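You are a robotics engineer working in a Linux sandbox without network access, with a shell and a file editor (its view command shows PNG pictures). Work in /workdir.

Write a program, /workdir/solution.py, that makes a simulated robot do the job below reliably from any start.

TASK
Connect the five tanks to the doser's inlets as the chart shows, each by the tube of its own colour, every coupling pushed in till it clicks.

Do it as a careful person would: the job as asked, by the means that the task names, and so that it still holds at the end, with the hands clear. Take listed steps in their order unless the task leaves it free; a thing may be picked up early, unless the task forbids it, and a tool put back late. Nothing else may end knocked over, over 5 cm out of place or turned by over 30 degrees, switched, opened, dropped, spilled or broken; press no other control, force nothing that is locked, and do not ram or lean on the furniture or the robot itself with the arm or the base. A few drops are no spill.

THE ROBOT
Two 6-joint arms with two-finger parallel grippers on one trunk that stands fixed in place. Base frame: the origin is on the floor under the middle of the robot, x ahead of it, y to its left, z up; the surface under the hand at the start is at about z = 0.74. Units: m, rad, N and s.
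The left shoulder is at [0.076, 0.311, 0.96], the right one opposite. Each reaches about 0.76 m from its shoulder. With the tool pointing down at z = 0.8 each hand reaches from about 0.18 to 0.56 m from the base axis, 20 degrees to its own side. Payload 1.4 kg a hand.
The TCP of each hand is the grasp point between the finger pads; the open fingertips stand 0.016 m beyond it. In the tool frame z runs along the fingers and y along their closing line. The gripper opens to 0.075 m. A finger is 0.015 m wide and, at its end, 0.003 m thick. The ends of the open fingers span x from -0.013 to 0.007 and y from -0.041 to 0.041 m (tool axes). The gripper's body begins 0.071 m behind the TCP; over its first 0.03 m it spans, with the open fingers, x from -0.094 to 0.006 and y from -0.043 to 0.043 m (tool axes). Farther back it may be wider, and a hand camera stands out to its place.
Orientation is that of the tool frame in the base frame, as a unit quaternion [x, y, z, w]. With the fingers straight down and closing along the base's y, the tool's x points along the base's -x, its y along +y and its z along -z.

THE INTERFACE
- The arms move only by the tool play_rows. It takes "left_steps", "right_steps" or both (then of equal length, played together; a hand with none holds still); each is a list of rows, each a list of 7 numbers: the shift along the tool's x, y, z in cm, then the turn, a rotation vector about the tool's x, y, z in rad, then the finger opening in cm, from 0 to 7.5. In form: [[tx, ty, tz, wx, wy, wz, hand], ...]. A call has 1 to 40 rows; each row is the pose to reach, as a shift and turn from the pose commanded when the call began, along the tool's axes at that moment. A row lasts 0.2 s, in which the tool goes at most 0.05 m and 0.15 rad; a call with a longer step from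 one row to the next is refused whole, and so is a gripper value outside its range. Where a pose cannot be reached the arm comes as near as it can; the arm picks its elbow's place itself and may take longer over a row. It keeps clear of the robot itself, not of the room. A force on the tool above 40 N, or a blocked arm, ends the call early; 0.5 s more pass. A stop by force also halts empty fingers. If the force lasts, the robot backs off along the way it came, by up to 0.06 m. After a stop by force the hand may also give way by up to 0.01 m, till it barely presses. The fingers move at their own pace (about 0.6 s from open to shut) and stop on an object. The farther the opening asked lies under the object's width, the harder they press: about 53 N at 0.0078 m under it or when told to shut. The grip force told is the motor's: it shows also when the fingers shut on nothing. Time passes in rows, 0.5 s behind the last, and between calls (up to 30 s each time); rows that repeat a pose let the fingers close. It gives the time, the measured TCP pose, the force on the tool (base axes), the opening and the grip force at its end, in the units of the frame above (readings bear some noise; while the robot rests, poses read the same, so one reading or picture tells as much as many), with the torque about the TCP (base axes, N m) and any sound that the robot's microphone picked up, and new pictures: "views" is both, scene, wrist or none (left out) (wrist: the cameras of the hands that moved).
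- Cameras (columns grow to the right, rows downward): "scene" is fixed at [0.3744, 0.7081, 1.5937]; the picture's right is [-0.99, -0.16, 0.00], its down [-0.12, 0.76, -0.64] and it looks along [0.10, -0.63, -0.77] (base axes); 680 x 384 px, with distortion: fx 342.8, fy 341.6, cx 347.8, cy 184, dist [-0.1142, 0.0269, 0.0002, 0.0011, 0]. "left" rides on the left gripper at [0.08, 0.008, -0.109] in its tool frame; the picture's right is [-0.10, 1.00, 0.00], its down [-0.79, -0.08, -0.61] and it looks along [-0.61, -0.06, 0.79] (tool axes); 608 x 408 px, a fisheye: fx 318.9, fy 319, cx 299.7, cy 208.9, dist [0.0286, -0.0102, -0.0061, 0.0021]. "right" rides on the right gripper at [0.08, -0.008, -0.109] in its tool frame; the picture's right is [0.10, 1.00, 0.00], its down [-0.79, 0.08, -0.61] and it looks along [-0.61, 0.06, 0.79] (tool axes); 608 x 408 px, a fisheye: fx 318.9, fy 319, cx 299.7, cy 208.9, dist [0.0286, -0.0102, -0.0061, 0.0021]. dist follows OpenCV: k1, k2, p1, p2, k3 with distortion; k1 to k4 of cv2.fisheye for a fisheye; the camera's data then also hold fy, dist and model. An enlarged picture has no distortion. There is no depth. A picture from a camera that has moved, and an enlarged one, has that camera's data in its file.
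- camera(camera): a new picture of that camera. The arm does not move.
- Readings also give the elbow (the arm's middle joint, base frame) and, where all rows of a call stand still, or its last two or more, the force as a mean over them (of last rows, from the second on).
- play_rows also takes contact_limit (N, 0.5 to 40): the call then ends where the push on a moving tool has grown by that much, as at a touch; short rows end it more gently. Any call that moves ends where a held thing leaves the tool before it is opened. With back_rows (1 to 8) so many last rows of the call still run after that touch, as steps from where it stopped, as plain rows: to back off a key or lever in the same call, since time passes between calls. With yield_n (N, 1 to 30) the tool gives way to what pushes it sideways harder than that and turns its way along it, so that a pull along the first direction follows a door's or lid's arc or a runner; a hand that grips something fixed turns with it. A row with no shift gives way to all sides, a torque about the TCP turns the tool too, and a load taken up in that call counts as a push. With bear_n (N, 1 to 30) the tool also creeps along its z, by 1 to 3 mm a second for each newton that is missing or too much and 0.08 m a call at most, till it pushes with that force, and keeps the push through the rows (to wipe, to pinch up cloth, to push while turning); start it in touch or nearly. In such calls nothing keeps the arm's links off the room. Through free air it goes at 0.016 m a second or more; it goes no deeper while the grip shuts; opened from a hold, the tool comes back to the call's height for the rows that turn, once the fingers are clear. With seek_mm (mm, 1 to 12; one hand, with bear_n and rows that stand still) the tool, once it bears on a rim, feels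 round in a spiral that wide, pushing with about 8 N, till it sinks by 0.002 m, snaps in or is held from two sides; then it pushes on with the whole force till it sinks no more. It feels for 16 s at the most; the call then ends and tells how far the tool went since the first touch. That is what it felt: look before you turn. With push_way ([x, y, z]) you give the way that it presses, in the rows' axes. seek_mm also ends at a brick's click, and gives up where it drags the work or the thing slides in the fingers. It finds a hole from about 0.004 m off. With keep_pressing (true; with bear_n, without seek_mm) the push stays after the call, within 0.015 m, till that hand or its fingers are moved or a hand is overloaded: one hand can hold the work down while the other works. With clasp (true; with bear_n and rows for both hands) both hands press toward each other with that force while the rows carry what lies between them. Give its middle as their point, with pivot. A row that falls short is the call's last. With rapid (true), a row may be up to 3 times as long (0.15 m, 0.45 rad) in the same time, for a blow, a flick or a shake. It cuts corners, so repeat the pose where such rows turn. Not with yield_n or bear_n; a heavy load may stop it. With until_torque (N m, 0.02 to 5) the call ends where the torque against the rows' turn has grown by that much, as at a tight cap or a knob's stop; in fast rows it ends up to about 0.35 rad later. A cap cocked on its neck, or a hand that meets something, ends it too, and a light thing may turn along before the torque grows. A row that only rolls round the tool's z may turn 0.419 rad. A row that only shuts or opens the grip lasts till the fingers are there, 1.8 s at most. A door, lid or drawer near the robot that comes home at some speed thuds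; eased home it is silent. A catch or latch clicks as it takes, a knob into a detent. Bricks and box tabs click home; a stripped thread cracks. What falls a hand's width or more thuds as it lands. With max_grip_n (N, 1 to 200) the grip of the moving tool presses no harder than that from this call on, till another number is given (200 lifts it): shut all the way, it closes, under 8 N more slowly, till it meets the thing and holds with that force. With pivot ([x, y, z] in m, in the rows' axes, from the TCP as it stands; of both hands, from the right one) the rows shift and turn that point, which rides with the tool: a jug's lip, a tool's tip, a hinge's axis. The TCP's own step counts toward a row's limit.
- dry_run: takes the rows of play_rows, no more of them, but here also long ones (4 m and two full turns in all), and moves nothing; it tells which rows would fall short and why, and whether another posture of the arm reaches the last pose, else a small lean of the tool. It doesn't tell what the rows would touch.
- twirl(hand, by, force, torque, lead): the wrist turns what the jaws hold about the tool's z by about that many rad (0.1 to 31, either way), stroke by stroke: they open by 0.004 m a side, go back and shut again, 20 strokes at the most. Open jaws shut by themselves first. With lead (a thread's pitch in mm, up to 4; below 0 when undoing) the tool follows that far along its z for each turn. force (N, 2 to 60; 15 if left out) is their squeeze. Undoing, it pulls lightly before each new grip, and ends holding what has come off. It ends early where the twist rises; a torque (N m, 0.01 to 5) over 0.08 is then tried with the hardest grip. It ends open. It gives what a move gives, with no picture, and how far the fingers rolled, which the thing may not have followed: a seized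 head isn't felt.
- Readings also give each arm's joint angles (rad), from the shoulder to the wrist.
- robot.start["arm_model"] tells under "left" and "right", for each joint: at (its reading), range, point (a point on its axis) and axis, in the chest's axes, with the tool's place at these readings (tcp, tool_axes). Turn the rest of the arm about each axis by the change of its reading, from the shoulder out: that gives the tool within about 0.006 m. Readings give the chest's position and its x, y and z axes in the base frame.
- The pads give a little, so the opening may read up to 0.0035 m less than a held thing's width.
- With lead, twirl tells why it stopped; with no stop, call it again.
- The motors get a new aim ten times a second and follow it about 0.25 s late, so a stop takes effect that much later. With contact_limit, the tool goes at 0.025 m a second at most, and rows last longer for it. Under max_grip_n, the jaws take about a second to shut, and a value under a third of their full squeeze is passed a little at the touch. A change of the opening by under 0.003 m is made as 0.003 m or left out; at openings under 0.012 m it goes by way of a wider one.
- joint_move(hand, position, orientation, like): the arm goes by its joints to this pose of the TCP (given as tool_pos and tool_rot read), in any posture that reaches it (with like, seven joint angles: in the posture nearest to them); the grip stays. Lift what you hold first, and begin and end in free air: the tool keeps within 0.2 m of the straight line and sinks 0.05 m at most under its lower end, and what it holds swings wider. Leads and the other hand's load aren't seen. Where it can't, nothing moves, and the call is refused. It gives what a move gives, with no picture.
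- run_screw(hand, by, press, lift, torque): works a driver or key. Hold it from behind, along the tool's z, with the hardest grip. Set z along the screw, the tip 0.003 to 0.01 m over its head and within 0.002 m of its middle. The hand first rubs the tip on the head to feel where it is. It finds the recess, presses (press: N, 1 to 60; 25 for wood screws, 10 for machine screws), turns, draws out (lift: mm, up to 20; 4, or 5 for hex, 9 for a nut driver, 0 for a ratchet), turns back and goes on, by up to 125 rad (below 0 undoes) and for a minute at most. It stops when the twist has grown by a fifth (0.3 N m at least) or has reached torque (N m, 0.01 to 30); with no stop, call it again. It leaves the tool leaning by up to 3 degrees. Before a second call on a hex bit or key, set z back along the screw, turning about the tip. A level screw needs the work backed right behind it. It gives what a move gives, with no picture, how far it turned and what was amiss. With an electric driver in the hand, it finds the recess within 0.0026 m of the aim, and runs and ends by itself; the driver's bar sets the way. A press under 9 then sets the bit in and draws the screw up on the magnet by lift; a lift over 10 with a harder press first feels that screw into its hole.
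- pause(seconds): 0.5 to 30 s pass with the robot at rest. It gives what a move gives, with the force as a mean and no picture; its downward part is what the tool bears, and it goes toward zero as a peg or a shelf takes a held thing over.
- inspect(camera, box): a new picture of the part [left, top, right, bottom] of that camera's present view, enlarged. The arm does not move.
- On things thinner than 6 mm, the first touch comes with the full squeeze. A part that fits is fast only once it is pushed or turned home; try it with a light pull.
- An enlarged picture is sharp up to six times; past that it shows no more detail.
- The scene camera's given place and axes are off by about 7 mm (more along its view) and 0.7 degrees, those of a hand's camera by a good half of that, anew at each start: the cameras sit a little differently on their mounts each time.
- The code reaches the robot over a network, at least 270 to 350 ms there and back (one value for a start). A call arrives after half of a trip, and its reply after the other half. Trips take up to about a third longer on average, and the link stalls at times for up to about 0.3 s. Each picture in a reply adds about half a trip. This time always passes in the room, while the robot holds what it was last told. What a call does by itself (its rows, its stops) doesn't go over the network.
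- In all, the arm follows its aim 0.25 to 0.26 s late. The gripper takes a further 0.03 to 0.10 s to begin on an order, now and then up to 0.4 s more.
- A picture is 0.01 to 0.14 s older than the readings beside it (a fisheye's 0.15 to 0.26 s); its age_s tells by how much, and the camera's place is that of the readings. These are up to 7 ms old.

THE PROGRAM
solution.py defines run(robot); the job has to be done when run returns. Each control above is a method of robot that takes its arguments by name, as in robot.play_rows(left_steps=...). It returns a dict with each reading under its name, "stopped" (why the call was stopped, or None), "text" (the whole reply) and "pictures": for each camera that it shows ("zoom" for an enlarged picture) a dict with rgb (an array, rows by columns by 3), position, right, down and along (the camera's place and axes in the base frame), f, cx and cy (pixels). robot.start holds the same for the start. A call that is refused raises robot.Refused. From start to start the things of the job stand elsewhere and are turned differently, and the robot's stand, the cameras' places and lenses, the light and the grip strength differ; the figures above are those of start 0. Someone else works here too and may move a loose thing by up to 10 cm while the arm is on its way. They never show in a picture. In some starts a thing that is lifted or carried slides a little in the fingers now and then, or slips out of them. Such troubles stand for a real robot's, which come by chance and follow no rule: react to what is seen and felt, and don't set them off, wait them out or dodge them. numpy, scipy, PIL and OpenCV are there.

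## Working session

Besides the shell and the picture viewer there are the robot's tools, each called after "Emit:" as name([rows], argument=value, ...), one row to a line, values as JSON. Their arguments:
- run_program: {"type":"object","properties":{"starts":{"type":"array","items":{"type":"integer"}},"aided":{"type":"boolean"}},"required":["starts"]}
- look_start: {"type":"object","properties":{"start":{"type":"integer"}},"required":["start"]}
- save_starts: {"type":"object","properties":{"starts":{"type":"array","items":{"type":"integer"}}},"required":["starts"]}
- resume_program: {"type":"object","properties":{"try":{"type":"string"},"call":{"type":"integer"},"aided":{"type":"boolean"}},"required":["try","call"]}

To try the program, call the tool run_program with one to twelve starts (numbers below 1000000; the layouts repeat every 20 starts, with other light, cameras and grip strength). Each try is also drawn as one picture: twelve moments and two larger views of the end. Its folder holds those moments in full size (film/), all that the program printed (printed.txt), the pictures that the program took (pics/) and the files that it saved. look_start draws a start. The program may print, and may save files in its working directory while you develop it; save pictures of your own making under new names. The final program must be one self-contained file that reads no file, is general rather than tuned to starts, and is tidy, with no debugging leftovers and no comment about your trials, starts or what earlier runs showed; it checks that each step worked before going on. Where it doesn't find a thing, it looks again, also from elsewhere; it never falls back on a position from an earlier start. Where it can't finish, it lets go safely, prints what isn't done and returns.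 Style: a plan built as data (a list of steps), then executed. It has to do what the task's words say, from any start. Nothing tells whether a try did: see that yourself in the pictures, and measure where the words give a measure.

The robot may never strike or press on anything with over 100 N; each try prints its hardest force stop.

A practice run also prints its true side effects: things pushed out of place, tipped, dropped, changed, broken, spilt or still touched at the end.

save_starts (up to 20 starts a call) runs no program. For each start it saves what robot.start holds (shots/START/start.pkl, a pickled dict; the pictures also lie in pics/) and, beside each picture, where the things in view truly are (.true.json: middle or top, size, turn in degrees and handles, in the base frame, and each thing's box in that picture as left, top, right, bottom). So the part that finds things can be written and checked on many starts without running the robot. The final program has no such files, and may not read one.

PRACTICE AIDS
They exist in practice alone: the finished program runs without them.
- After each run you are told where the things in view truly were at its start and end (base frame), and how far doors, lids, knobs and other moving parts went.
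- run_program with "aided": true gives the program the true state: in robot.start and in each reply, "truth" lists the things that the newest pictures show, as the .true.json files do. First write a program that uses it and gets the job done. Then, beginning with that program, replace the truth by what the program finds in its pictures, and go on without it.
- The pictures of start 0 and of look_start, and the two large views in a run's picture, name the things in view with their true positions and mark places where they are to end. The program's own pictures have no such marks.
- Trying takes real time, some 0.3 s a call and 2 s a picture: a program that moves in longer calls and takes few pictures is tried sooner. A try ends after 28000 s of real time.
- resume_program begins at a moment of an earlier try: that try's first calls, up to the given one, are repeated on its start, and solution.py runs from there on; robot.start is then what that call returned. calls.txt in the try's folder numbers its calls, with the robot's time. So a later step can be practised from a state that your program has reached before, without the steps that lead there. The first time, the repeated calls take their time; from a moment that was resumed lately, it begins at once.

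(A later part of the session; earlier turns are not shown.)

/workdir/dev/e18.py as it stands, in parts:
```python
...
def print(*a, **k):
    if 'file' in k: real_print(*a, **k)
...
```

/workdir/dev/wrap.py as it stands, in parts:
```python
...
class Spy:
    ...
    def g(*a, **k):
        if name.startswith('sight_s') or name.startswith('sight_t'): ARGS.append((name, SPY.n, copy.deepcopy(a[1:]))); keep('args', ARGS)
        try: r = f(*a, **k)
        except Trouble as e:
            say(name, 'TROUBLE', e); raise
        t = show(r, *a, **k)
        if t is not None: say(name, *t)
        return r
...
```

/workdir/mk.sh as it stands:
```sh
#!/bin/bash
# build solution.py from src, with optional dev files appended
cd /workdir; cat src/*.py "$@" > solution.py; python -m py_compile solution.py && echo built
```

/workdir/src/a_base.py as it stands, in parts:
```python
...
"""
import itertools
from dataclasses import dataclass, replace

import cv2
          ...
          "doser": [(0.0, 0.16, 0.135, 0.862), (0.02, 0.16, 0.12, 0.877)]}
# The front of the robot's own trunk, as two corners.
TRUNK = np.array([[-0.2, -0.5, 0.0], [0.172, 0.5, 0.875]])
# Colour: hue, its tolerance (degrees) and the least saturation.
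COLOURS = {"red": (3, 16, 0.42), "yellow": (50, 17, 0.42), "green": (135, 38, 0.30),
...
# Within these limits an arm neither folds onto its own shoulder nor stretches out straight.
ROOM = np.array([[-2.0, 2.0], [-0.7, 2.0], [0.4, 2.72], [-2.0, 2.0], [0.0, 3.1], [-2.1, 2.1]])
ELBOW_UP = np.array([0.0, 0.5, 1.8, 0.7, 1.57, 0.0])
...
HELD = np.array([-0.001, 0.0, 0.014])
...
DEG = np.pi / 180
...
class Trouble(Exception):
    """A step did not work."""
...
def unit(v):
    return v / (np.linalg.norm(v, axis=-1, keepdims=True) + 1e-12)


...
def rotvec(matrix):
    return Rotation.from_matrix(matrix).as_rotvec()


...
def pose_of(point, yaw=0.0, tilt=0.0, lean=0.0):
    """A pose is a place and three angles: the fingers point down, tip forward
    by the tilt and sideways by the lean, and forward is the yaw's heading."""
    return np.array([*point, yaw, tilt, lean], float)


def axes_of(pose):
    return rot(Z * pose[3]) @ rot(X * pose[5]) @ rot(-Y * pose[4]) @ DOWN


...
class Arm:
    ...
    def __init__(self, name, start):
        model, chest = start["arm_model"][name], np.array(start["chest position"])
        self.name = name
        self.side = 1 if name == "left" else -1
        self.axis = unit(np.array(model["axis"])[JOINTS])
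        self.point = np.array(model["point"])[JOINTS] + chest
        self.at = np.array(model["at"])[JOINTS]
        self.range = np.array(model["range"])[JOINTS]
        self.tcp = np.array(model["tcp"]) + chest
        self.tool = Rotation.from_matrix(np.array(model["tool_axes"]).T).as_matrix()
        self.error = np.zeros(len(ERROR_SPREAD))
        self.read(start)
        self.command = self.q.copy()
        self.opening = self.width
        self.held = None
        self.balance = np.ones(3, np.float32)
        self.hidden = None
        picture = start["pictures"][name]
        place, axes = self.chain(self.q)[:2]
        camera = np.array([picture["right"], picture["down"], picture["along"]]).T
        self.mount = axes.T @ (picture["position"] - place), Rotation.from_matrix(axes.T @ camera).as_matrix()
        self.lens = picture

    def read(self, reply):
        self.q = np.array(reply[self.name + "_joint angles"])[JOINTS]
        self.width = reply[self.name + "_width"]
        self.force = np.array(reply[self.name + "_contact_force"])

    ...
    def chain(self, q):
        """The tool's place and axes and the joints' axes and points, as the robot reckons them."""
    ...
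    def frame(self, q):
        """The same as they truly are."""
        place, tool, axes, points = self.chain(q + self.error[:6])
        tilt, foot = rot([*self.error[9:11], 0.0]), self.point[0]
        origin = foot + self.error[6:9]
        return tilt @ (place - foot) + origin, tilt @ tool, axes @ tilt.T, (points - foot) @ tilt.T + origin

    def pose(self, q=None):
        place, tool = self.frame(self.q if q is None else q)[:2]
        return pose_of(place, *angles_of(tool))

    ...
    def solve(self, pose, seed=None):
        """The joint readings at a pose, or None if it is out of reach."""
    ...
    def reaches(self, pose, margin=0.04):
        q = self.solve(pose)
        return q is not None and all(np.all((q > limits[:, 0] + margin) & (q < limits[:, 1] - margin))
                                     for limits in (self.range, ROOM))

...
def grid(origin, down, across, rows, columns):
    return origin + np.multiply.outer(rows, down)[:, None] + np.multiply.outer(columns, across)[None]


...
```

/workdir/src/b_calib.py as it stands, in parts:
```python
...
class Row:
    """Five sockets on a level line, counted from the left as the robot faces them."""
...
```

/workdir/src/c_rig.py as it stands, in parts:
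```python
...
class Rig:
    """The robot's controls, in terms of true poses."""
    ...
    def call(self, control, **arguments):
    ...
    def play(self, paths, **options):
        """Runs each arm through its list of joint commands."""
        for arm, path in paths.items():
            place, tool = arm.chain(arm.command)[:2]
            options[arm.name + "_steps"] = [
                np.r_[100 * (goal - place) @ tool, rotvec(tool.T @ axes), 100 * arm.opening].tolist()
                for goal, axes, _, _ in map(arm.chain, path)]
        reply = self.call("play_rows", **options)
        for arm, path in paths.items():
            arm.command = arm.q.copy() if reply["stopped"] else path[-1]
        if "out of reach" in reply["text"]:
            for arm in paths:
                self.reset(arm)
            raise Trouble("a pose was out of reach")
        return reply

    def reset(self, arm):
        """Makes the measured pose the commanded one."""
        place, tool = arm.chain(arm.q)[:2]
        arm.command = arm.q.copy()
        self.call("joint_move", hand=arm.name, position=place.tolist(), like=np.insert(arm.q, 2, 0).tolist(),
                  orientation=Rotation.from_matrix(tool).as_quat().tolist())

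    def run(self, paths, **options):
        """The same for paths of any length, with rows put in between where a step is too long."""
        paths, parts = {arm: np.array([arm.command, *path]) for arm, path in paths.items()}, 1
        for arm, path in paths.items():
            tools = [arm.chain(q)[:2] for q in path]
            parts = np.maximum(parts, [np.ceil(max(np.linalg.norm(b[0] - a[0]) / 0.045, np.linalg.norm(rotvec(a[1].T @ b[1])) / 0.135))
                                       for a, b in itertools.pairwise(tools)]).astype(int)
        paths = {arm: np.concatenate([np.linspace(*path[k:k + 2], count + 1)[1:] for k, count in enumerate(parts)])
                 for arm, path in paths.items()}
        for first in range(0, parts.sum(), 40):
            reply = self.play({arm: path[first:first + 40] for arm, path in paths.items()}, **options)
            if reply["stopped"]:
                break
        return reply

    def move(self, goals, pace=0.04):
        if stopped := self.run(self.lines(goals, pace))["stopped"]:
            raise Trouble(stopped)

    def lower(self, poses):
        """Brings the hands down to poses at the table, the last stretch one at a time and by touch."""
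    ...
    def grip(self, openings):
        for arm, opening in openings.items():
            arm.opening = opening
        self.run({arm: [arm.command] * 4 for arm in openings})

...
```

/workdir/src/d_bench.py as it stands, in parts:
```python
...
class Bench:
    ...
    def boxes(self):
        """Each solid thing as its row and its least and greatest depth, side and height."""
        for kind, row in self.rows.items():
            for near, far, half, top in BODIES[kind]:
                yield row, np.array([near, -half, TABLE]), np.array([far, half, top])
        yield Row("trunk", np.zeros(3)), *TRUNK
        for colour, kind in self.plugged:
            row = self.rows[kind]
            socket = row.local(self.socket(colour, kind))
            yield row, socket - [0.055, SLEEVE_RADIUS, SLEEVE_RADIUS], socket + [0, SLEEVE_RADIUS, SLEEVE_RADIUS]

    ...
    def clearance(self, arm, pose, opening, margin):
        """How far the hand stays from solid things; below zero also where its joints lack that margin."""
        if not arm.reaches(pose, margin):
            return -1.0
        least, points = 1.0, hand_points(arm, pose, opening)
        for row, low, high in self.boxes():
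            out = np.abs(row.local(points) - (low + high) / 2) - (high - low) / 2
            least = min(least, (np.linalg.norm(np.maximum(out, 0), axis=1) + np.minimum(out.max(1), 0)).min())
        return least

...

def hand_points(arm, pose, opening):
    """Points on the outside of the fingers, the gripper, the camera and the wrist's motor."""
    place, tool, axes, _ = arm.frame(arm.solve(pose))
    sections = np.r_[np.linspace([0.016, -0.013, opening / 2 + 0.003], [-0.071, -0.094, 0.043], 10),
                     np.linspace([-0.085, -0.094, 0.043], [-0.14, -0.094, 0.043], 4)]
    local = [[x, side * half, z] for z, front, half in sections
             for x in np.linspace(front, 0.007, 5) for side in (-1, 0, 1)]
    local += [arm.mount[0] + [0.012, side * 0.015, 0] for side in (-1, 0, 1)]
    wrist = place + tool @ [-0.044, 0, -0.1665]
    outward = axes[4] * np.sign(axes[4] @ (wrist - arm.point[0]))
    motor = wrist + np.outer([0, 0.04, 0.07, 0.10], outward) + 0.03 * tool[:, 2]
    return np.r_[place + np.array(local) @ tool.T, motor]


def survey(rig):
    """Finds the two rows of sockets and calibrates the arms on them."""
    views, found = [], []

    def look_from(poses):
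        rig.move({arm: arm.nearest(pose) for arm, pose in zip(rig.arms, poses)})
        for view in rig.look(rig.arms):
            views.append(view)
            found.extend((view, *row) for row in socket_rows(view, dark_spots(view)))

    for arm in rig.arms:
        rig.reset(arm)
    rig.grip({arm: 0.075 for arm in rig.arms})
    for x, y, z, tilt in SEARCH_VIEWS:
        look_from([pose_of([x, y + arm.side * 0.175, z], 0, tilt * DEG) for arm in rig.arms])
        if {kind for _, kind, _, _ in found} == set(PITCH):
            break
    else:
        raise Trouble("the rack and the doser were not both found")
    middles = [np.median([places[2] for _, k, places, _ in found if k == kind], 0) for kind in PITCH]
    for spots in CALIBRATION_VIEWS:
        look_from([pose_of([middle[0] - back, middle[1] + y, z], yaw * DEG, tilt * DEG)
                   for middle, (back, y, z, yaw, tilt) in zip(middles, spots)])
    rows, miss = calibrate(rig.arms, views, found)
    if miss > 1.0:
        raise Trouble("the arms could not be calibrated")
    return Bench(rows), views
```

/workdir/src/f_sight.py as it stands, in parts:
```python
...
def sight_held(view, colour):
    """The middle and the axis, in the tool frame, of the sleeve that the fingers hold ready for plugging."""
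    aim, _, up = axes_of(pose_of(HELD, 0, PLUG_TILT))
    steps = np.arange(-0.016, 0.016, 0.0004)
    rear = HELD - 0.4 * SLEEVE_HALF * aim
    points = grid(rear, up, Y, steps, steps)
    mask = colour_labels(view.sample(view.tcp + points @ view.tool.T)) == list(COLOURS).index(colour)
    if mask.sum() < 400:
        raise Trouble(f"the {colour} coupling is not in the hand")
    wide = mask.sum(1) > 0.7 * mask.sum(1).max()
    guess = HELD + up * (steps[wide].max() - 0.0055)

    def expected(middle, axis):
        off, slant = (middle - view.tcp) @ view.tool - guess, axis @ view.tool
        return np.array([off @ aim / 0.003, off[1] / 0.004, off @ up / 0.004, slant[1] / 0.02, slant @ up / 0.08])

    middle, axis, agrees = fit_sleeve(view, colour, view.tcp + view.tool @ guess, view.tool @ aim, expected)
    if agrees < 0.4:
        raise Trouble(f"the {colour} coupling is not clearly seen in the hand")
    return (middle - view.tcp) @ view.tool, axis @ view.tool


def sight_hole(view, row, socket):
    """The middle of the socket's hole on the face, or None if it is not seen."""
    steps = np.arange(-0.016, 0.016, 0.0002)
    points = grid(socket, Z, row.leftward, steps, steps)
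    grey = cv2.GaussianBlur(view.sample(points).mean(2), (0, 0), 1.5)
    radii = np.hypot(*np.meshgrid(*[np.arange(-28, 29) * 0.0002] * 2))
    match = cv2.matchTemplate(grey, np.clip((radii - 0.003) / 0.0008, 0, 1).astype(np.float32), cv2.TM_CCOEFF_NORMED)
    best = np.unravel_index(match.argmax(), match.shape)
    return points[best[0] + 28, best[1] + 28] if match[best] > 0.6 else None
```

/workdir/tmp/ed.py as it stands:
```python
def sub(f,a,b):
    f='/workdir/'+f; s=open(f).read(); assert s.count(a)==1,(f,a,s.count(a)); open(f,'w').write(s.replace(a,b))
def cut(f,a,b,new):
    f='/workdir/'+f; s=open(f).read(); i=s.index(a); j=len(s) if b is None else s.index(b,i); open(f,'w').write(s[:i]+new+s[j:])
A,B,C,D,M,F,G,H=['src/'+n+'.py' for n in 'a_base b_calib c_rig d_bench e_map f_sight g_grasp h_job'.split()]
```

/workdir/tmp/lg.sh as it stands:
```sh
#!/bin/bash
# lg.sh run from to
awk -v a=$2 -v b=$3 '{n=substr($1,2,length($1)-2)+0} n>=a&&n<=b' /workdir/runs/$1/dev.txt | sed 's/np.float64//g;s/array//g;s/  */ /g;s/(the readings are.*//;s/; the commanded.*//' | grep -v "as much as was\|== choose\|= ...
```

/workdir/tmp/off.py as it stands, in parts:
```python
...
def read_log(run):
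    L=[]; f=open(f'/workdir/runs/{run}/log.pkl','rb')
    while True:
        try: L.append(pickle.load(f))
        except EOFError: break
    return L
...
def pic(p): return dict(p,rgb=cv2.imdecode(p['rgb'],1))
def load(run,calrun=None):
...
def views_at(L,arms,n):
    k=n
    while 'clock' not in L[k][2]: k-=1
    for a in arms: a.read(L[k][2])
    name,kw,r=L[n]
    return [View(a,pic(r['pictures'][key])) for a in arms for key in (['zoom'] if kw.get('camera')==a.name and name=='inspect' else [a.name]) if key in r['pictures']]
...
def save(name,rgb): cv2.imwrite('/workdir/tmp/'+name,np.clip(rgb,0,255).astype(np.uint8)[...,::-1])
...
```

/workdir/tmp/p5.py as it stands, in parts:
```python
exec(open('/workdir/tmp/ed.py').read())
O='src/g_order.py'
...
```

```bash
cd /workdir && tmp/lg.sh 026_start8 55 78 170; echo; tmp/lg.sh 026_start8 326 333 170; echo; tmp/lg.sh 026_start2 55 78 170; python - <<'EOF'
exec(open('tmp/off.py').read())
for run,ns in (('026_start8',(75,76,117,118)),('026_start2',(76,77))):
    L,arms,bench=load(run)
    for n in ns:
        r=L[n][2]
        if 'clock' not in r: continue
        for a in arms:
            a.read(r); p=a.pose(); e=a.error.copy(); a.error[:]=0; p0=a.pose(); hp=hand_points(a,p0,0.013); a.error[:]=e
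            print(run,n,a.name,'true',p[:3]*1000,p[3:]/DEG,'read',p0[:3]*1000,p0[3:]/DEG,'q',a.q.round(2).tolist(),'minx',hp[hp[:,0].argmin()]*1000,hp[:,0].argmin(),len(hp))
EOF
```

```text
[56] plan_shift 1.8
[56] plan_connection ['purple [307 385] yaw 93 reach 0 t47 l0 o33 c-1.0', 'purple [ 400 -177] yaw -62 reach 0 t47 l0 o29 c-1.0'] pr py ry gy pg pbgry
[56] == take
[59] sight_sleeve l [303.5 388.2 748.8] 90 true ([305, 388, 748], 0.0, 90)
[60] sight_sleeve r [ 396.7 -183.6 748.6] -59 true ([398, -178, 748], 31.0, 87)
[63] sight_sleeve l [304.2 387.6 749.1] 90 true ([305, 388, 748], 0.0, 90)
[64] sight_sleeve r [ 395.6 -183.8 748.7] -59 true ([398, -178, 748], 31.0, 87)
[71] grip [('l', 0.0134, ([306.7, 377.4, 756.3]), 47), ('r', 0.0134, ([ 389.6, -174.9, 756. ]), 47)]
[73] == lift
[76] !! ["right hand out of reach, approached as far as the arm can: row 2 (row 2: the arm would meet the robot's body; short by 0.013 m and 0.035 rad)"]
[78] END a pose was out of reach

[328] !! ["left hand out of reach, approached as far as the arm can: row 1 (row 1: the arm would meet the robot's body; short by 0.017 m and 0.052 rad)"]
[328] END a call was refused: it found no way there; nothing moved
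[329] == lay
[329] laying_place [309.3 288.4 747.5]
[329] laying_place [ 276.3 -288.6 747.5]
[332] !! ['stopped in row 4 (right hand): the force on the tool passed its limit at 57 N 
[332] END stopped in row 4 (right hand): the force on the tool passed its limit at 57 N 
[333] == lay
[333] laying_place [309.3 288.4 747.5]
[333] laying_place [ 276.3 -288.6 747.5]

[57] sight_sleeve l [329.9 568.2 749.5] 88 true ([339, 564, 747], -3.0, 90)
[58] sight_sleeve r [309.4 -12.6 746.1] -92 true ([311, -21, 748], -2.0, 90)
[62] sight_sleeve l [329.8 569.4 750.3] 88 true ([339, 564, 747], -3.0, 90)
[63] sight_sleeve r [308.8 -11. 746.8] -92 true ([311, -21, 748], -2.0, 90)
[70] grip [('l', 0.0134, ([327.3, 557.6, 758.9]), 46), ('r', 0.0136, ([309. , -13.3, 755.3]), 0)]
[72] == lift
[76] == regrasp
[76] resting_place purple [ 335 -343] yaw -78 reach 0 t47 l0 o34 c0.0
[77] !! ["left hand out of reach, approached as far as the arm can: row 3 (row 3: the arm would meet the robot's body; short by 0.009 m and 0.0 rad)"]
026_start8 75 left true [245.5 349.4 821. ] [75.3 46.9 10.1] read [240.2 348.  819.3] [73.1 44.9 13. ] q [0.23, 0.05, 2.59, 0.66, 2.37, 1.48] minx [180.7 217.8 836.3] 212 217
026_start8 75 right true [ 285.4 -148.2  820.1] [-55.2  47.5  -9.2] read [ 286.4 -145.9  820.8] [-55.9  47.1 -10.2] q [0.89, 0.52, 1.98, 1.11, 2.3, 1.97] minx [188.4 -40.2 831. ] 210 217
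026_start8 76 left true [239.5 346.1 851.5] [72.1 46.7 10.2] read [233.6 344.9 849.9] [69.8 44.7 13. ] q [0.26, -0.1, 2.57, 0.81, 2.37, 1.44] minx [167.  218.4 867.4] 212 217
026_start8 76 right true [ 276.  -146.   833.8] [-52.8  47.3  -9.2] read [ 276.8 -144.1  834.7] [-53.5  46.8 -10.2] q [0.93, 0.46, 2.0, 1.13, 2.3, 1.96] minx [174.6 -42.4 845.5] 210 217
026_start8 117 left true [263.4 249.5 819. ] [65.4 46.9  0.1] read [257.4 249.4 817.2] [63.6 45.5  3.3] q [0.68, 0.15, 2.48, 0.78, 2.33, 1.87] minx [174.9 131.8 829.4] 212 217
026_start8 117 right true [ 244.4 -255.4  818. ] [-65.5  -0.4  -0.3] read [ 246.6 -253.3  817.2] [-66.2  -1.7  -1.4] q [0.02, 0.02, 2.52, 0.64, 1.55, 1.17] minx [ 191.7 -179.9  929. ] 210 217
026_start8 118 left true [263.2 248.9 822.6] [64.7 47.  -0.5] read [257.2 248.8 820.7] [62.9 45.6  2.8] q [0.68, 0.13, 2.48, 0.78, 2.34, 1.86] minx [173.1 132.3 832.4] 212 217
026_start8 118 right true [ 238.2 -254.5  837.2] [-64.6  -0.5  -0.5] read [ 239.6 -252.5  837. ] [-65.4  -1.8  -1.6] q [0.02, -0.06, 2.5, 0.74, 1.55, 1.16] minx [ 184.1 -179.9  949.1] 210 217
026_start2 77 left true [211.1 464.6 976. ] [56.8 47.6  9.8] read [213.7 461.9 977.4] [55.5 49.2  6.8] q [-0.57, -0.8, 2.51, 0.64, 1.94, 0.18] minx [114.2 357.1 982.5] 212 217
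026_start2 77 right true [237.3 -44.2 968.9] [116.1   0.1  -0.9] read [239.2 -58.7 970. ] [113.4  -1.6  -0.4] q [1.06, 0.21, 1.63, 1.31, 1.6, -0.92] minx [ 160.    13.8 1107.1] 197 217
```

```bash
cd /workdir && cat > dev/e19.py <<'EOF'
def run(robot):
    import pickle
    rig = Rig(robot); rng = np.random.default_rng(1); out = []
    for a in rig.arms: rig.reset(a)
    rig.move({rig.arms[0]: pose_of([0.33, 0.5, 1.0]), rig.arms[1]: pose_of([0.36, -0.28, 0.9])})
    rig.grip({a: 0.013 for a in rig.arms})
    arm = rig.arms[1]
    place, tool = arm.chain(arm.command)[:2]
    while len(out) < 700:
        tilt = rng.choice([0, 47]); yaw = rng.uniform(-115, 20) if tilt else rng.choice([rng.uniform(-120, -20), rng.uniform(50, 130)])
        p = pose_of([0.36, rng.uniform(-0.55, 0.1), rng.choice([rng.uniform(0.75, 0.9), rng.uniform(0.75, 1.02)])], yaw * DEG, tilt * DEG, rng.choice([0, 0, 10, -10]) * DEG)
        if not arm.reaches(p): continue
        poses = [p - pose_of([0.0055 * k, 0, 0]) for k in range(40)]
        rows = [np.r_[100 * (g[:3] - place) @ tool, rotvec(tool.T @ axes_of(g)), 1.3].tolist() for g in poses]
        try: t = robot.dry_run(right_steps=rows)['text']
        except robot.Refused as e: t = 'REF ' + str(e)
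        out.append((p, t))
    pickle.dump((out, {k: v for k, v in robot.start.items() if k != 'pictures'}), open('probe.pkl', 'wb'))
    print(out[0][1][:400])
EOF
./mk.sh dev/e19.py
```

```text
built
```

Emit:
run_program(starts=[8], aided=true)

```text
start 8: the program ran to its end; ended at 286 s after 704 calls; force stops 0; side effects: none; picture: runs/027_start8/film.png
truly, at the start (base frame, m): green tube middle [0.345, -0.043, 0.744]; green coupling middle [0.339, 0.25, 0.747], turned 1.0 degrees; green coupling middle [0.361, -0.336, 0.748], turned 7.0 degrees; yellow tube middle [0.376, -0.146, 0.743]; yellow coupling middle [0.439, 0.14, 0.747], turned -12.0 degrees; yellow coupling middle [0.314, -0.433, 0.747], turned -12.0 degrees; blue tube middle [0.291, -0.054, 0.743]; blue coupling middle [0.274, 0.238, 0.747], turned 3.0 degrees; blue coupling middle [0.309, -0.347, 0.747], turned 3.0 degrees; red tube middle [0.368, 0.035, 0.744]; red coupling middle [0.372, 0.328, 0.747], turned -1.0 degrees; red coupling middle [0.367, -0.258, 0.748], turned 1.0 degrees; purple tube middle [0.319, 0.097, 0.744]; purple coupling middle [0.304, 0.388, 0.748], turned 0.0 degrees; purple coupling middle [0.401, -0.176, 0.748], turned 34.0 degrees
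truly, at the end (base frame, m): green tube middle [0.345, -0.043, 0.744]; green coupling middle [0.339, 0.25, 0.747], turned 1.0 degrees; green coupling middle [0.361, -0.336, 0.748], turned 7.0 degrees; yellow tube middle [0.376, -0.146, 0.743]; yellow coupling middle [0.439, 0.14, 0.747], turned -12.0 degrees; yellow coupling middle [0.314, -0.433, 0.747], turned -12.0 degrees; blue tube middle [0.291, -0.054, 0.743]; blue coupling middle [0.274, 0.238, 0.747], turned 3.0 degrees; blue coupling middle [0.309, -0.347, 0.747], turned 3.0 degrees; red tube middle [0.368, 0.035, 0.744]; red coupling middle [0.372, 0.328, 0.747], turned -1.0 degrees; red coupling middle [0.367, -0.258, 0.748], turned 1.0 degrees; purple tube middle [0.319, 0.097, 0.744]; purple coupling middle [0.304, 0.388, 0.748], turned 0.0 degrees; purple coupling middle [0.401, -0.176, 0.748], turned 34.0 degrees
right hand would fall short: row 30, 31, 32, 33, 34, 35, 36, 37, 38, 39, 40 (row 30: the arm would meet the robot's body; short by 0.005 m and 0.0 rad; no clear posture reaches the last pose from here)
```

```bash
cd /workdir && cat > tmp/w11.py <<'EOF'
exec(open('tmp/off.py').read())
import re,collections
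out,st=pickle.load(open('runs/027_start8/probe.pkl','rb'))
L,arms,bench=load('026_start8'); arm=arms[1]; arm.error[:]=0
D=[]; C=collections.Counter()
for p,t in out:
    m=re.search(r'\(row (\d+): ([^;]*);',t)
    if not m: C[t[:40]]+=1; k,why=41,'none'
    else: k,why=int(m[1]),m[2]; C[why[:40]+(' first' if k==1 else '')]+=1
    if k>1: D.append((p,k,why))
print(C)
pickle.dump(D,open('tmp/body.pkl','wb'))
import matplotlib; matplotlib.use('Agg'); import matplotlib.pyplot as plt
f,ax=plt.subplots(2,3,figsize=(13,7))
for p,k,why in D:
    if 'body' not in why: continue
    g=p-pose_of([0.0055*(k-1.5),0,0]); q=arm.solve(g)
    if q is None: continue
    hp=hand_points(arm,g,0.013); pl,tool,axes,pts=arm.frame(q)
    low=hp[hp[:,0].argmin()]; i=int(p[4]>0.1)
    c='r' if p[3]>0.6 else 'b'
    ax[i,0].plot(low[0],low[2],c+'.'); ax[i,1].plot(low[0],low[1],c+'.'); ax[i,2].scatter(g[0],g[2],c=p[3]/DEG,vmin=-120,vmax=130,cmap='jet',s=10)
for a in ax.flat: a.grid()
plt.tight_layout(); plt.savefig('tmp/a.png',dpi=75)
print(arm.point.round(3).tolist())
EOF
python tmp/w11.py
```

```text
Counter({"the arm would meet the robot's body": 423, 'every row is in reach': 192, 'joint 6 at its end (1 is at the shoulder': 66, 'joint 4 at its end (1 is at the shoulder': 16, 'joint 4, 6 at its end (1 is at the shoul': 2, 'joint 3 at its end (1 is at the shoulder': 1})Traceback (most recent call last):
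  File "/workdir/tmp/w11.py", line 13, in <module>
    import matplotlib; matplotlib.use('Agg'); import matplotlib.pyplot as plt
    ^^^^^^^^^^^^^^^^^
ModuleNotFoundError: No module named 'matplotlib'
```

View /workdir/tmp/a.png

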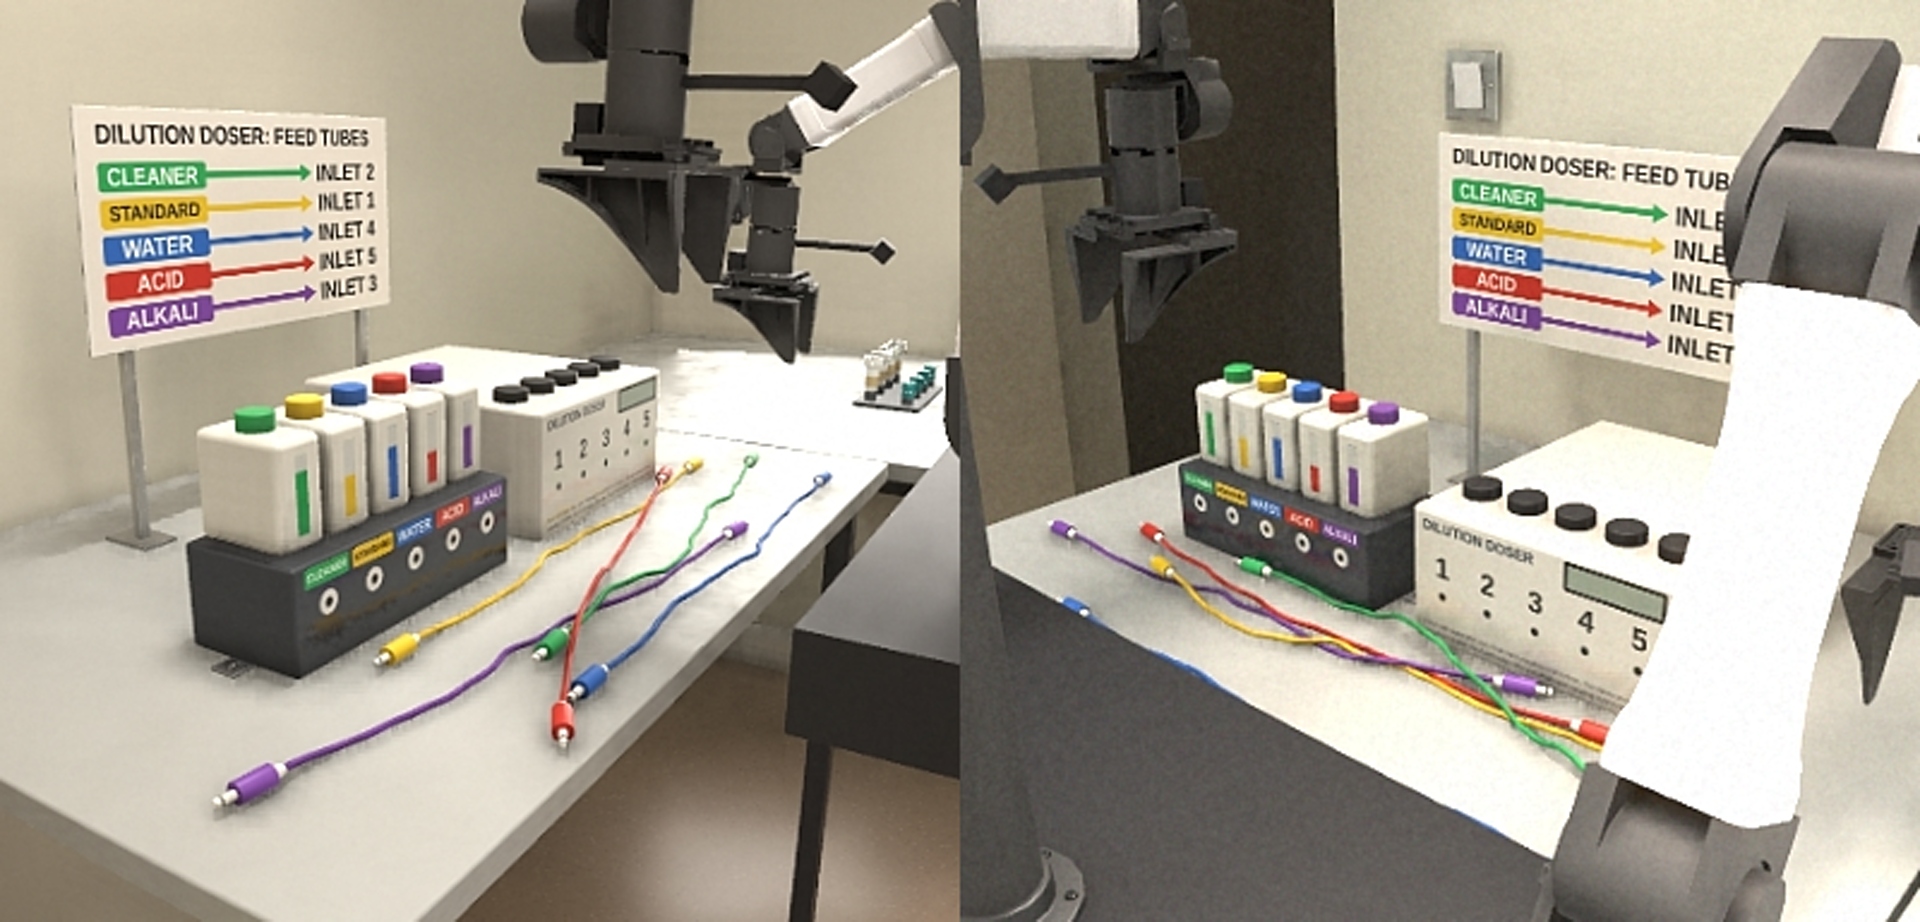

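```bash
cd /workdir && cat > tmp/w12.py <<'EOF'
exec(open('tmp/off.py').read())
D=pickle.load(open('tmp/body.pkl','rb'))
L,arms,bench=load('026_start8'); arm=arms[1]; arm.error[:]=0
print(arm.point.round(3).tolist())
im=np.full((2*330,3*420,3),255,np.uint8)
def dot(i,j,x,y,c): cv2.circle(im,(int(j*420+(x-0.05)*2000),int(i*330+y)),2,c,-1)
for i in range(2):
  for j in range(3):
    for x in (0.1,0.15,0.2,0.25): cv2.line(im,(int(j*420+(x-0.05)*2000),i*330),(int(j*420+(x-0.05)*2000),i*330+320),(220,220,220)); cv2.putText(im,str(x),(int(j*420+(x-0.05)*2000)-10,i*330+325),0,.4,(0,0,0))
    for v in ((0.8,0.85,0.9,0.95,1.0) if j!=1 else (0,-0.1,-0.2,-0.3,-0.4,-0.5)):
        y=int(i*330+((1.06-v)*1000 if j!=1 else (0.1-v)*450)); cv2.line(im,(j*420+30,y),(j*420+410,y),(220,220,220)); cv2.putText(im,str(v),(j*420,y),0,.4,(0,0,0))
for p,k,why in D:
    if 'body' not in why: continue
    g=p-pose_of([0.0055*(k-1.5),0,0]); q=arm.solve(g)
    if q is None: continue
    hp=hand_points(arm,g,0.013); 
    low=hp[hp[:,0].argmin()]; i=int(p[4]>0.1)
    c=(0,0,255) if p[3]>0.6 else (255,0,0) if q[1]>-0.5 else (0,160,0)
    dot(i,0,low[0],(1.06-low[2])*1000,c); dot(i,1,low[0],(0.1-low[1])*450,c); dot(i,2,g[0]-0.05,(1.06-g[2])*1000,c)
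cv2.imwrite('tmp/b.png',im)
EOF
python tmp/w12.py
```

```text
[[0.06, -0.3, 0.919], [0.076, -0.288, 0.96], [0.095, -0.273, 1.223], [0.289, -0.119, 1.271], [0.32, -0.094, 1.197], [0.29, -0.118, 1.161]]
```

View /workdir/tmp/b.png

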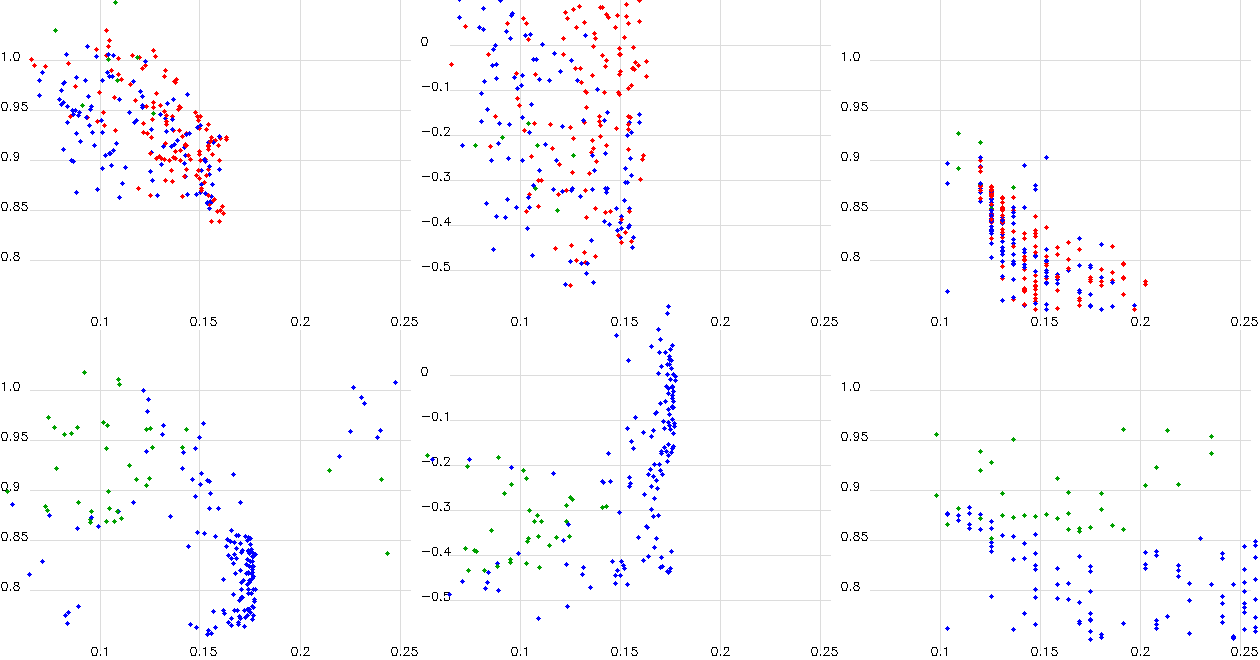

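```bash
cd /workdir && python - <<'EOF'
exec(open('tmp/off.py').read())
L,arms,bench=load('026_start0')
print(arms[1].range.tolist())
for n in (393,394,395,396):
    r=L[n][2]; print(n,L[n][0],r.get('right_joint angles'),r.get('right_tool_pos'))
print([l for l in L[395][2]['text'].split('\n') if 'reach' in l])
EOF
tmp/lg.sh 026_start13 700 776 180 | grep -v "sight_sleeve\|grip\|plan_\|laying" | tail -32
```

```text
[[-2.58309, 3.01942], [-1.53589, 2.05949], [0.03491, 3.05433], [-1.53589, 1.53589], [0.03491, 3.10669], [-2.05949, 2.05949]]
393 camera None None
394 play_rows [0.679, 0.271, 0.0, 1.993, 0.098, 2.08, 0.408] [0.4506, -0.0693, 0.914]
395 play_rows [0.55, 0.585, 0.0, 1.051, 1.524, 1.567, 0.487] [0.3655, -0.0883, 0.9847]
396 joint_move [0.55, 0.585, 0.0, 1.051, 1.522, 1.567, 0.487] [0.3657, -0.0881, 0.9846]
['right hand out of reach, approached as far as the arm can: row 9 (row 9: joint 4 at its end (1 is at the shoulder); short by 0.003 m and 0.035 rad)']
[702] == plug
[703] sight_held [-4.7 -0.9 11.6] tilt 53.7 yaw -0.9 at [432.5 165.2 811.1] true ([444, 162, 803], -90.0, 85)
[704] press 7 False 54 aim [494.5 164.8 778. ] at [497.3 167.5 798.8] [-3.7 0.2 -1.7]
[705] press 7 False 54 aim [494.5 162.8 763.4] at [493.9 164.2 784.3] [-9.5 1.3 2.2]
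[706] press 7 False 54 aim [494.5 163.2 759. ] at [493.9 165.1 779. ] [-11.1 1. 3.1]
[707] sight_hole [493.8 169. 792.8] [-0. 4.2 2.8]
[707] sight_held [ 0.5 -0.1 15. ] tilt 52.3 yaw 0.2 at [468.5 166.2 772.7] true ([480, 160, 770], -89.0, 92)
[708] press 7 False 52 aim [495.9 167.2 773.1] at [494.9 168.9 794.5] [-8.2 0.1 -1.7]
[709] press 7 False 52 aim [495.9 167.3 771.9] at [497. 168.9 793.4] [-4.5 -0.1 -1.5]
[710] !! ['heard: snap']
[710] press 24 True 52 aim [506.9 167.3 771.9] at [506.2 167.5 790.9] [-3.4 0.4 5.2]
[711] press 20 False 52 aim [506.9 167.3 771.9] at [505.9 166.2 790.7] [-4.3 0.5 3.9]
[714] == plug
[715] sight_held TROUBLE the red coupling is not clearly seen in the hand
[715] END the red coupling is not clearly seen in the hand
[716] == lay
[733] == take
[747] == lift
[751] == present
[755] == plug
[756] sight_held [-2.4 0.4 12.4] tilt 47.3 yaw -0.8 at [ 435.8 -215.2 790.9] true ([448, -216, 790], 89.0, 91)
[757] press 7 False 47 aim [ 495. -214.3 777.9] at [ 495.4 -215.6 778.4] [-8.5 -0.7 0.8]
[758] sight_hole [ 495.4 -214.7 792.3] [-0. -0.4 2.4]
[758] sight_held [-2.4 0.4 12.3] tilt 47.3 yaw -0.6 at [ 470.3 -215.1 778.3] true ([480, -216, 776], 89.0, 91)
[759] press 7 False 47 aim [ 497.4 -213.8 791.9] at [ 497.1 -215.6 792.1] [-3.6 0.3 -1.9]
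[760] !! ['heard: snap']
[760] press 24 True 47 aim [ 508.4 -213.9 791.9] at [ 507.4 -213.6 789.4] [-8.3 0.2 7.2]
[761] press 20 False 47 aim [ 508.4 -213.9 791.9] at [ 507.7 -214.1 790. ] [-4.7 0.2 4.8]
[773] == park
```

```bash
cd /workdir && cat > tmp/p6.py <<'EOF'
exec(open('/workdir/tmp/ed.py').read())
cut(C,"""        for arm, path in paths.items():
            arm.command = arm.q.copy() if reply""","    def run(self, paths",'''        short = "out of reach" in reply["text"]
        for arm, path in paths.items():
            arm.command, arm.sure = (arm.q.copy(), False) if short or reply["stopped"] else (path[-1], arm.sure)
        if short:
            self.confirm(paths)
            raise Trouble("a pose was out of reach")
        return reply

    def confirm(self, arms):
        """Rows count from the commanded pose, which a stop leaves only roughly known; this sets it anew."""
        for arm in arms:
            if not arm.sure:
                place, tool = arm.chain(arm.command)[:2]
                with suppress(Trouble):
                    self.call("joint_move", hand=arm.name, position=place.tolist(), like=np.insert(arm.command, 2, 0).tolist(),
                              orientation=Rotation.from_matrix(tool).as_quat().tolist())
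                    arm.sure = True

''')
sub(C,"""            raise Trouble(stopped)
""","""            raise Trouble(stopped)
        self.confirm(goals)
""")
sub(A,"import itertools\n","import itertools\nfrom contextlib import suppress\n")
sub(A,"        self.command = self.q.copy()\n","        self.command, self.sure = self.q.copy(), False\n")
sub(D,"""    for arm in rig.arms:
        rig.reset(arm)
""","""    rig.confirm(rig.arms)
""")
sub(A,"""# The front of the robot's own trunk, as two corners.
TRUNK = np.array([[-0.2, -0.5, 0.0], [0.172, 0.5, 0.875]])
""","""# The robot keeps its hands from its own trunk: at these heights, by its own reckoning, they stay ahead of these x.
TRUNK = (0.87, 0.90, 1.0, 1.05), (0.174, 0.16, 0.14, 0.12)
""")
sub(D,"""        yield Row("trunk", np.zeros(3)), *TRUNK
""","")
cut(D,"        least, points = 1.0, hand_points","        for row, low, high in self.boxes():\n            out","""        q = arm.solve(pose)
        points, reckoned = (hand_points(arm, frame, opening) for frame in (arm.frame(q), arm.chain(q)))
        least = (reckoned[:, 0] - np.interp(reckoned[:, 2], *TRUNK)).min()
""")
sub(D,"def hand_points(arm, pose, opening):","def hand_points(arm, frame, opening):")
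sub(D,"arm.frame(arm.solve(pose))","frame")
sub(A,"[[-2.0, 2.0], [-0.7, 2.0]","[[-2.0, 2.0], [-0.6, 2.0]")
EOF
python tmp/p6.py
python - <<'EOF'
exec(open('/workdir/tmp/off.py').read())
L=read_log('026_start13'); last=None
for n,(nm,kw,r) in enumerate(L):
    c=[t for t in r.get('truth',[]) if t['name']=='red coupling' and t['centre'][1]>0]
    if n>700 and c and c[0]['centre']!=last: last=c[0]['centre']; print(n,last,end='; ')
ims=[]
for run,n in (('026_start13',561),('026_start13',609),('026_start13',715),('026_start2',296)):
    ims.append(cv2.resize(pic(read_log(run)[n][2]['pictures']['zoom'])['rgb'],(320,320),interpolation=cv2.INTER_AREA))
save('a.jpg',np.hstack(ims))
EOF
```

```text
701 [0.444, 0.162, 0.803]; 704 [0.483, 0.163, 0.789]; 705 [0.48, 0.159, 0.775]; 706 [0.48, 0.16, 0.77]; 708 [0.481, 0.163, 0.791]; 709 [0.483, 0.163, 0.79]; 710 [0.494, 0.163, 0.79]; 748 [0.493, 0.159, 0.79]; 750 [0.493, 0.158, 0.79]; 752 [0.492, 0.16, 0.791]; 753 [0.491, 0.162, 0.79]; 759 [0.491, 0.163, 0.79]; 
```

View /workdir/tmp/a.jpg

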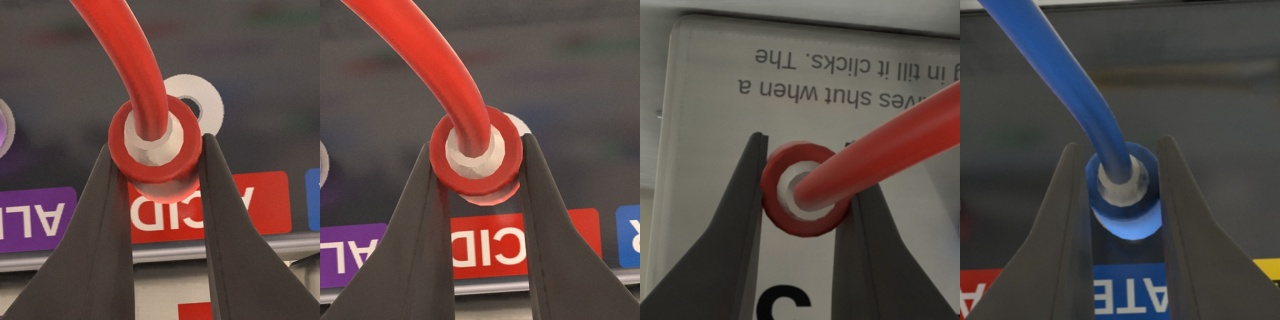

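```bash
cd /workdir && cat > tmp/held2.py <<'EOF'
exec(open('tmp/off.py').read())
import re
def held_views(run):
    L,arms,bench=load(run); out=[]
    for line in open(f'runs/{run}/dev.txt'):
        m=re.match(r'\[(\d+)\] sight_held',line)
        if m:
            n=int(m[1]); v=views_at(L,arms,n)[0]
            k=n
            while not L[k][2].get('truth'): k-=1
            cs=[t for t in L[k][2]['truth'] if t['name'].endswith('coupling')]
            t=min(cs,key=lambda t:np.linalg.norm(np.array(t['centre'])-v.tcp))
            v.whole=None; v.arm=types.SimpleNamespace(balance=v.arm.balance,name=v.arm.name)
            out.append((run,n,v,t['name'].split()[0],t))
    return out
import types
if __name__=='__main__':
    S=[h for d in sorted(glob.glob('runs/'+sys.argv[1]+'*')) for h in held_views(os.path.basename(d))]
    pickle.dump(S,open('tmp/held2.pkl','wb')); print(len(S))
EOF
python tmp/held2.py 026
cat > tmp/held3.py <<'EOF'
exec(open('tmp/off.py').read())
import types
S=pickle.load(open('tmp/held2.pkl','rb')); R=[]
f0=fit_sleeve
def fit_sleeve(*a):
    r=f0(*a); AG.append(r[2]); return r
for run,n,v,c,t in S:
    AG=[]
    try: m,a=sight_held(v,c)
    except Trouble as e: print(run,n,c,'FAIL',np.round(AG,2),t['tilt']); continue
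    w=v.tool@a; tl=90-np.arcsin(w[2])/DEG; tt=t['tilt'] if (t['yaw']<0)==(v.arm.name=='left') else 180-t['tilt']
    R.append([*(m*1000),np.arctan2(a[2],-a[0])/DEG,max(AG),np.arcsin(w[2])/DEG,abs(t['tilt']-90)])
    if max(AG)<0.55 or abs(abs(R[-1][5])-R[-1][6])>4.5: print(run,n,c,np.round(R[-1],1),np.round(AG,2).tolist())
R=np.array(R); print(len(R),np.percentile(R,[0,5,50,95,100],axis=0).round(2).tolist())
EOF
python tmp/held3.py
```

```text
141
026_start0 161 purple [-8.  -0.8  8.6 48.2  0.4 -1.   1. ] [0.41]
026_start13 561 red FAIL [0.4] 91
026_start13 609 red [-4.1 -0.8  9.9 52.   0.4 -4.7  3. ] [0.4]
026_start13 656 red FAIL [0.3] 87
026_start13 703 red FAIL [0.4] 85
026_start13 715 red FAIL [0.4] 79
026_start2 296 blue FAIL [0.3] 92
026_start4 477 blue [-4.1 -0.1 14.1 48.   0.5  0.2  1. ] [0.55]
026_start6 280 red FAIL [0.4] 94
026_start6 435 green FAIL [0.2] 90
134 [[-7.99, -1.0, 3.48, 42.03, 0.4, -5.31, 0.0], [-5.07, -0.51, 10.78, 45.78, 0.58, -1.39, 0.0], [-3.11, 0.27, 12.74, 47.26, 0.77, 0.18, 1.0], [-0.9, 0.8, 15.03, 51.43, 0.88, 1.36, 3.35], [0.42, 0.85, 15.64, 52.66, 0.91, 7.31, 8.0]]
```

```bash
cd /workdir && cat > tmp/p7.py <<'EOF'
exec(open('/workdir/tmp/ed.py').read())
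cut(F,"    guess = HELD + up * (steps[wide]","def sight_hole",'''    best = (None, None, 0.0)
    # A label behind the sleeve can mislead the first guess.
    for height, turn in ((steps[wide].max() - 0.0055, 0), *itertools.product((0, -0.003, 0.003), (0, -0.15, 0.15))):
        guess = HELD + up * height

        def expected(middle, axis):
            off, slant = (middle - view.tcp) @ view.tool - guess, axis @ view.tool
            return np.array([off @ aim / 0.003, off[1] / 0.004, off @ up / 0.004, slant[1] / 0.02, slant @ up / 0.08])

        fit = fit_sleeve(view, colour, view.tcp + view.tool @ guess, view.tool @ unit(aim + turn * up), expected)
        middle, axis, agrees = best = max(best, fit, key=lambda fit: fit[2])
        if agrees > 0.55:
            break
    if agrees < 0.35:
        raise Trouble(f"the {colour} coupling is not clearly seen in the hand")
    return (middle - view.tcp) @ view.tool, axis @ view.tool


''')
EOF
python tmp/p7.py; sed -i 's/if max(AG)<0.55 or/if len(AG)>1 or/' tmp/held3.py; python tmp/held3.py
```

```text
026_start0 161 purple [-3.1 -0.5 12.7 46.5  0.8  0.7  1. ] [0.41, 0.79]
026_start13 561 red [ 0.3 -0.1 15.4 47.3  0.6  0.5  1. ] [0.36, 0.65]
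026_start13 609 red [-0.8 -0.1 15.  50.6  0.9 -3.3  3. ] [0.4, 0.87]
026_start13 656 red [ 1.2 -0.1 16.3 51.1  0.9 -3.7  3. ] [0.31, 0.86]
026_start13 703 red [ 0.4 -0.1 15.2 52.2  0.8 -5.4  5. ] [0.38, 0.83]
026_start13 715 red [-4.8  0.8 10.  50.8  0.6 -4.1 11. ] [0.4, 0.65]
026_start2 296 blue [-5.3  1.7 12.  49.7  0.5 -2.3  2. ] [0.31, 0.4, 0.26, 0.37, 0.29, 0.45, 0.37, 0.41, 0.45, 0.5]
026_start4 477 blue [-4.1 -0.1 14.1 48.   0.5  0.2  1. ] [0.55, 0.55, 0.55, 0.53, 0.42, 0.55, 0.55, 0.53, 0.55, 0.54]
026_start6 280 red [-5.   0.6 12.9 45.2  0.6  2.3  4. ] [0.37, 0.56]
026_start6 435 green [-3.8 -0.3 14.1 47.1  0.8  0.7  0. ] [0.22, 0.76]
141 [[-7.43, -1.0, 3.48, 42.03, 0.5, -5.36, 0.0], [-5.03, -0.49, 10.86, 45.77, 0.58, -3.27, 0.0], [-3.11, 0.26, 12.81, 47.27, 0.78, 0.18, 1.0], [-0.36, 0.8, 15.25, 51.38, 0.88, 1.49, 4.0], [1.21, 1.68, 16.34, 52.66, 0.91, 7.31, 11.0]]
```

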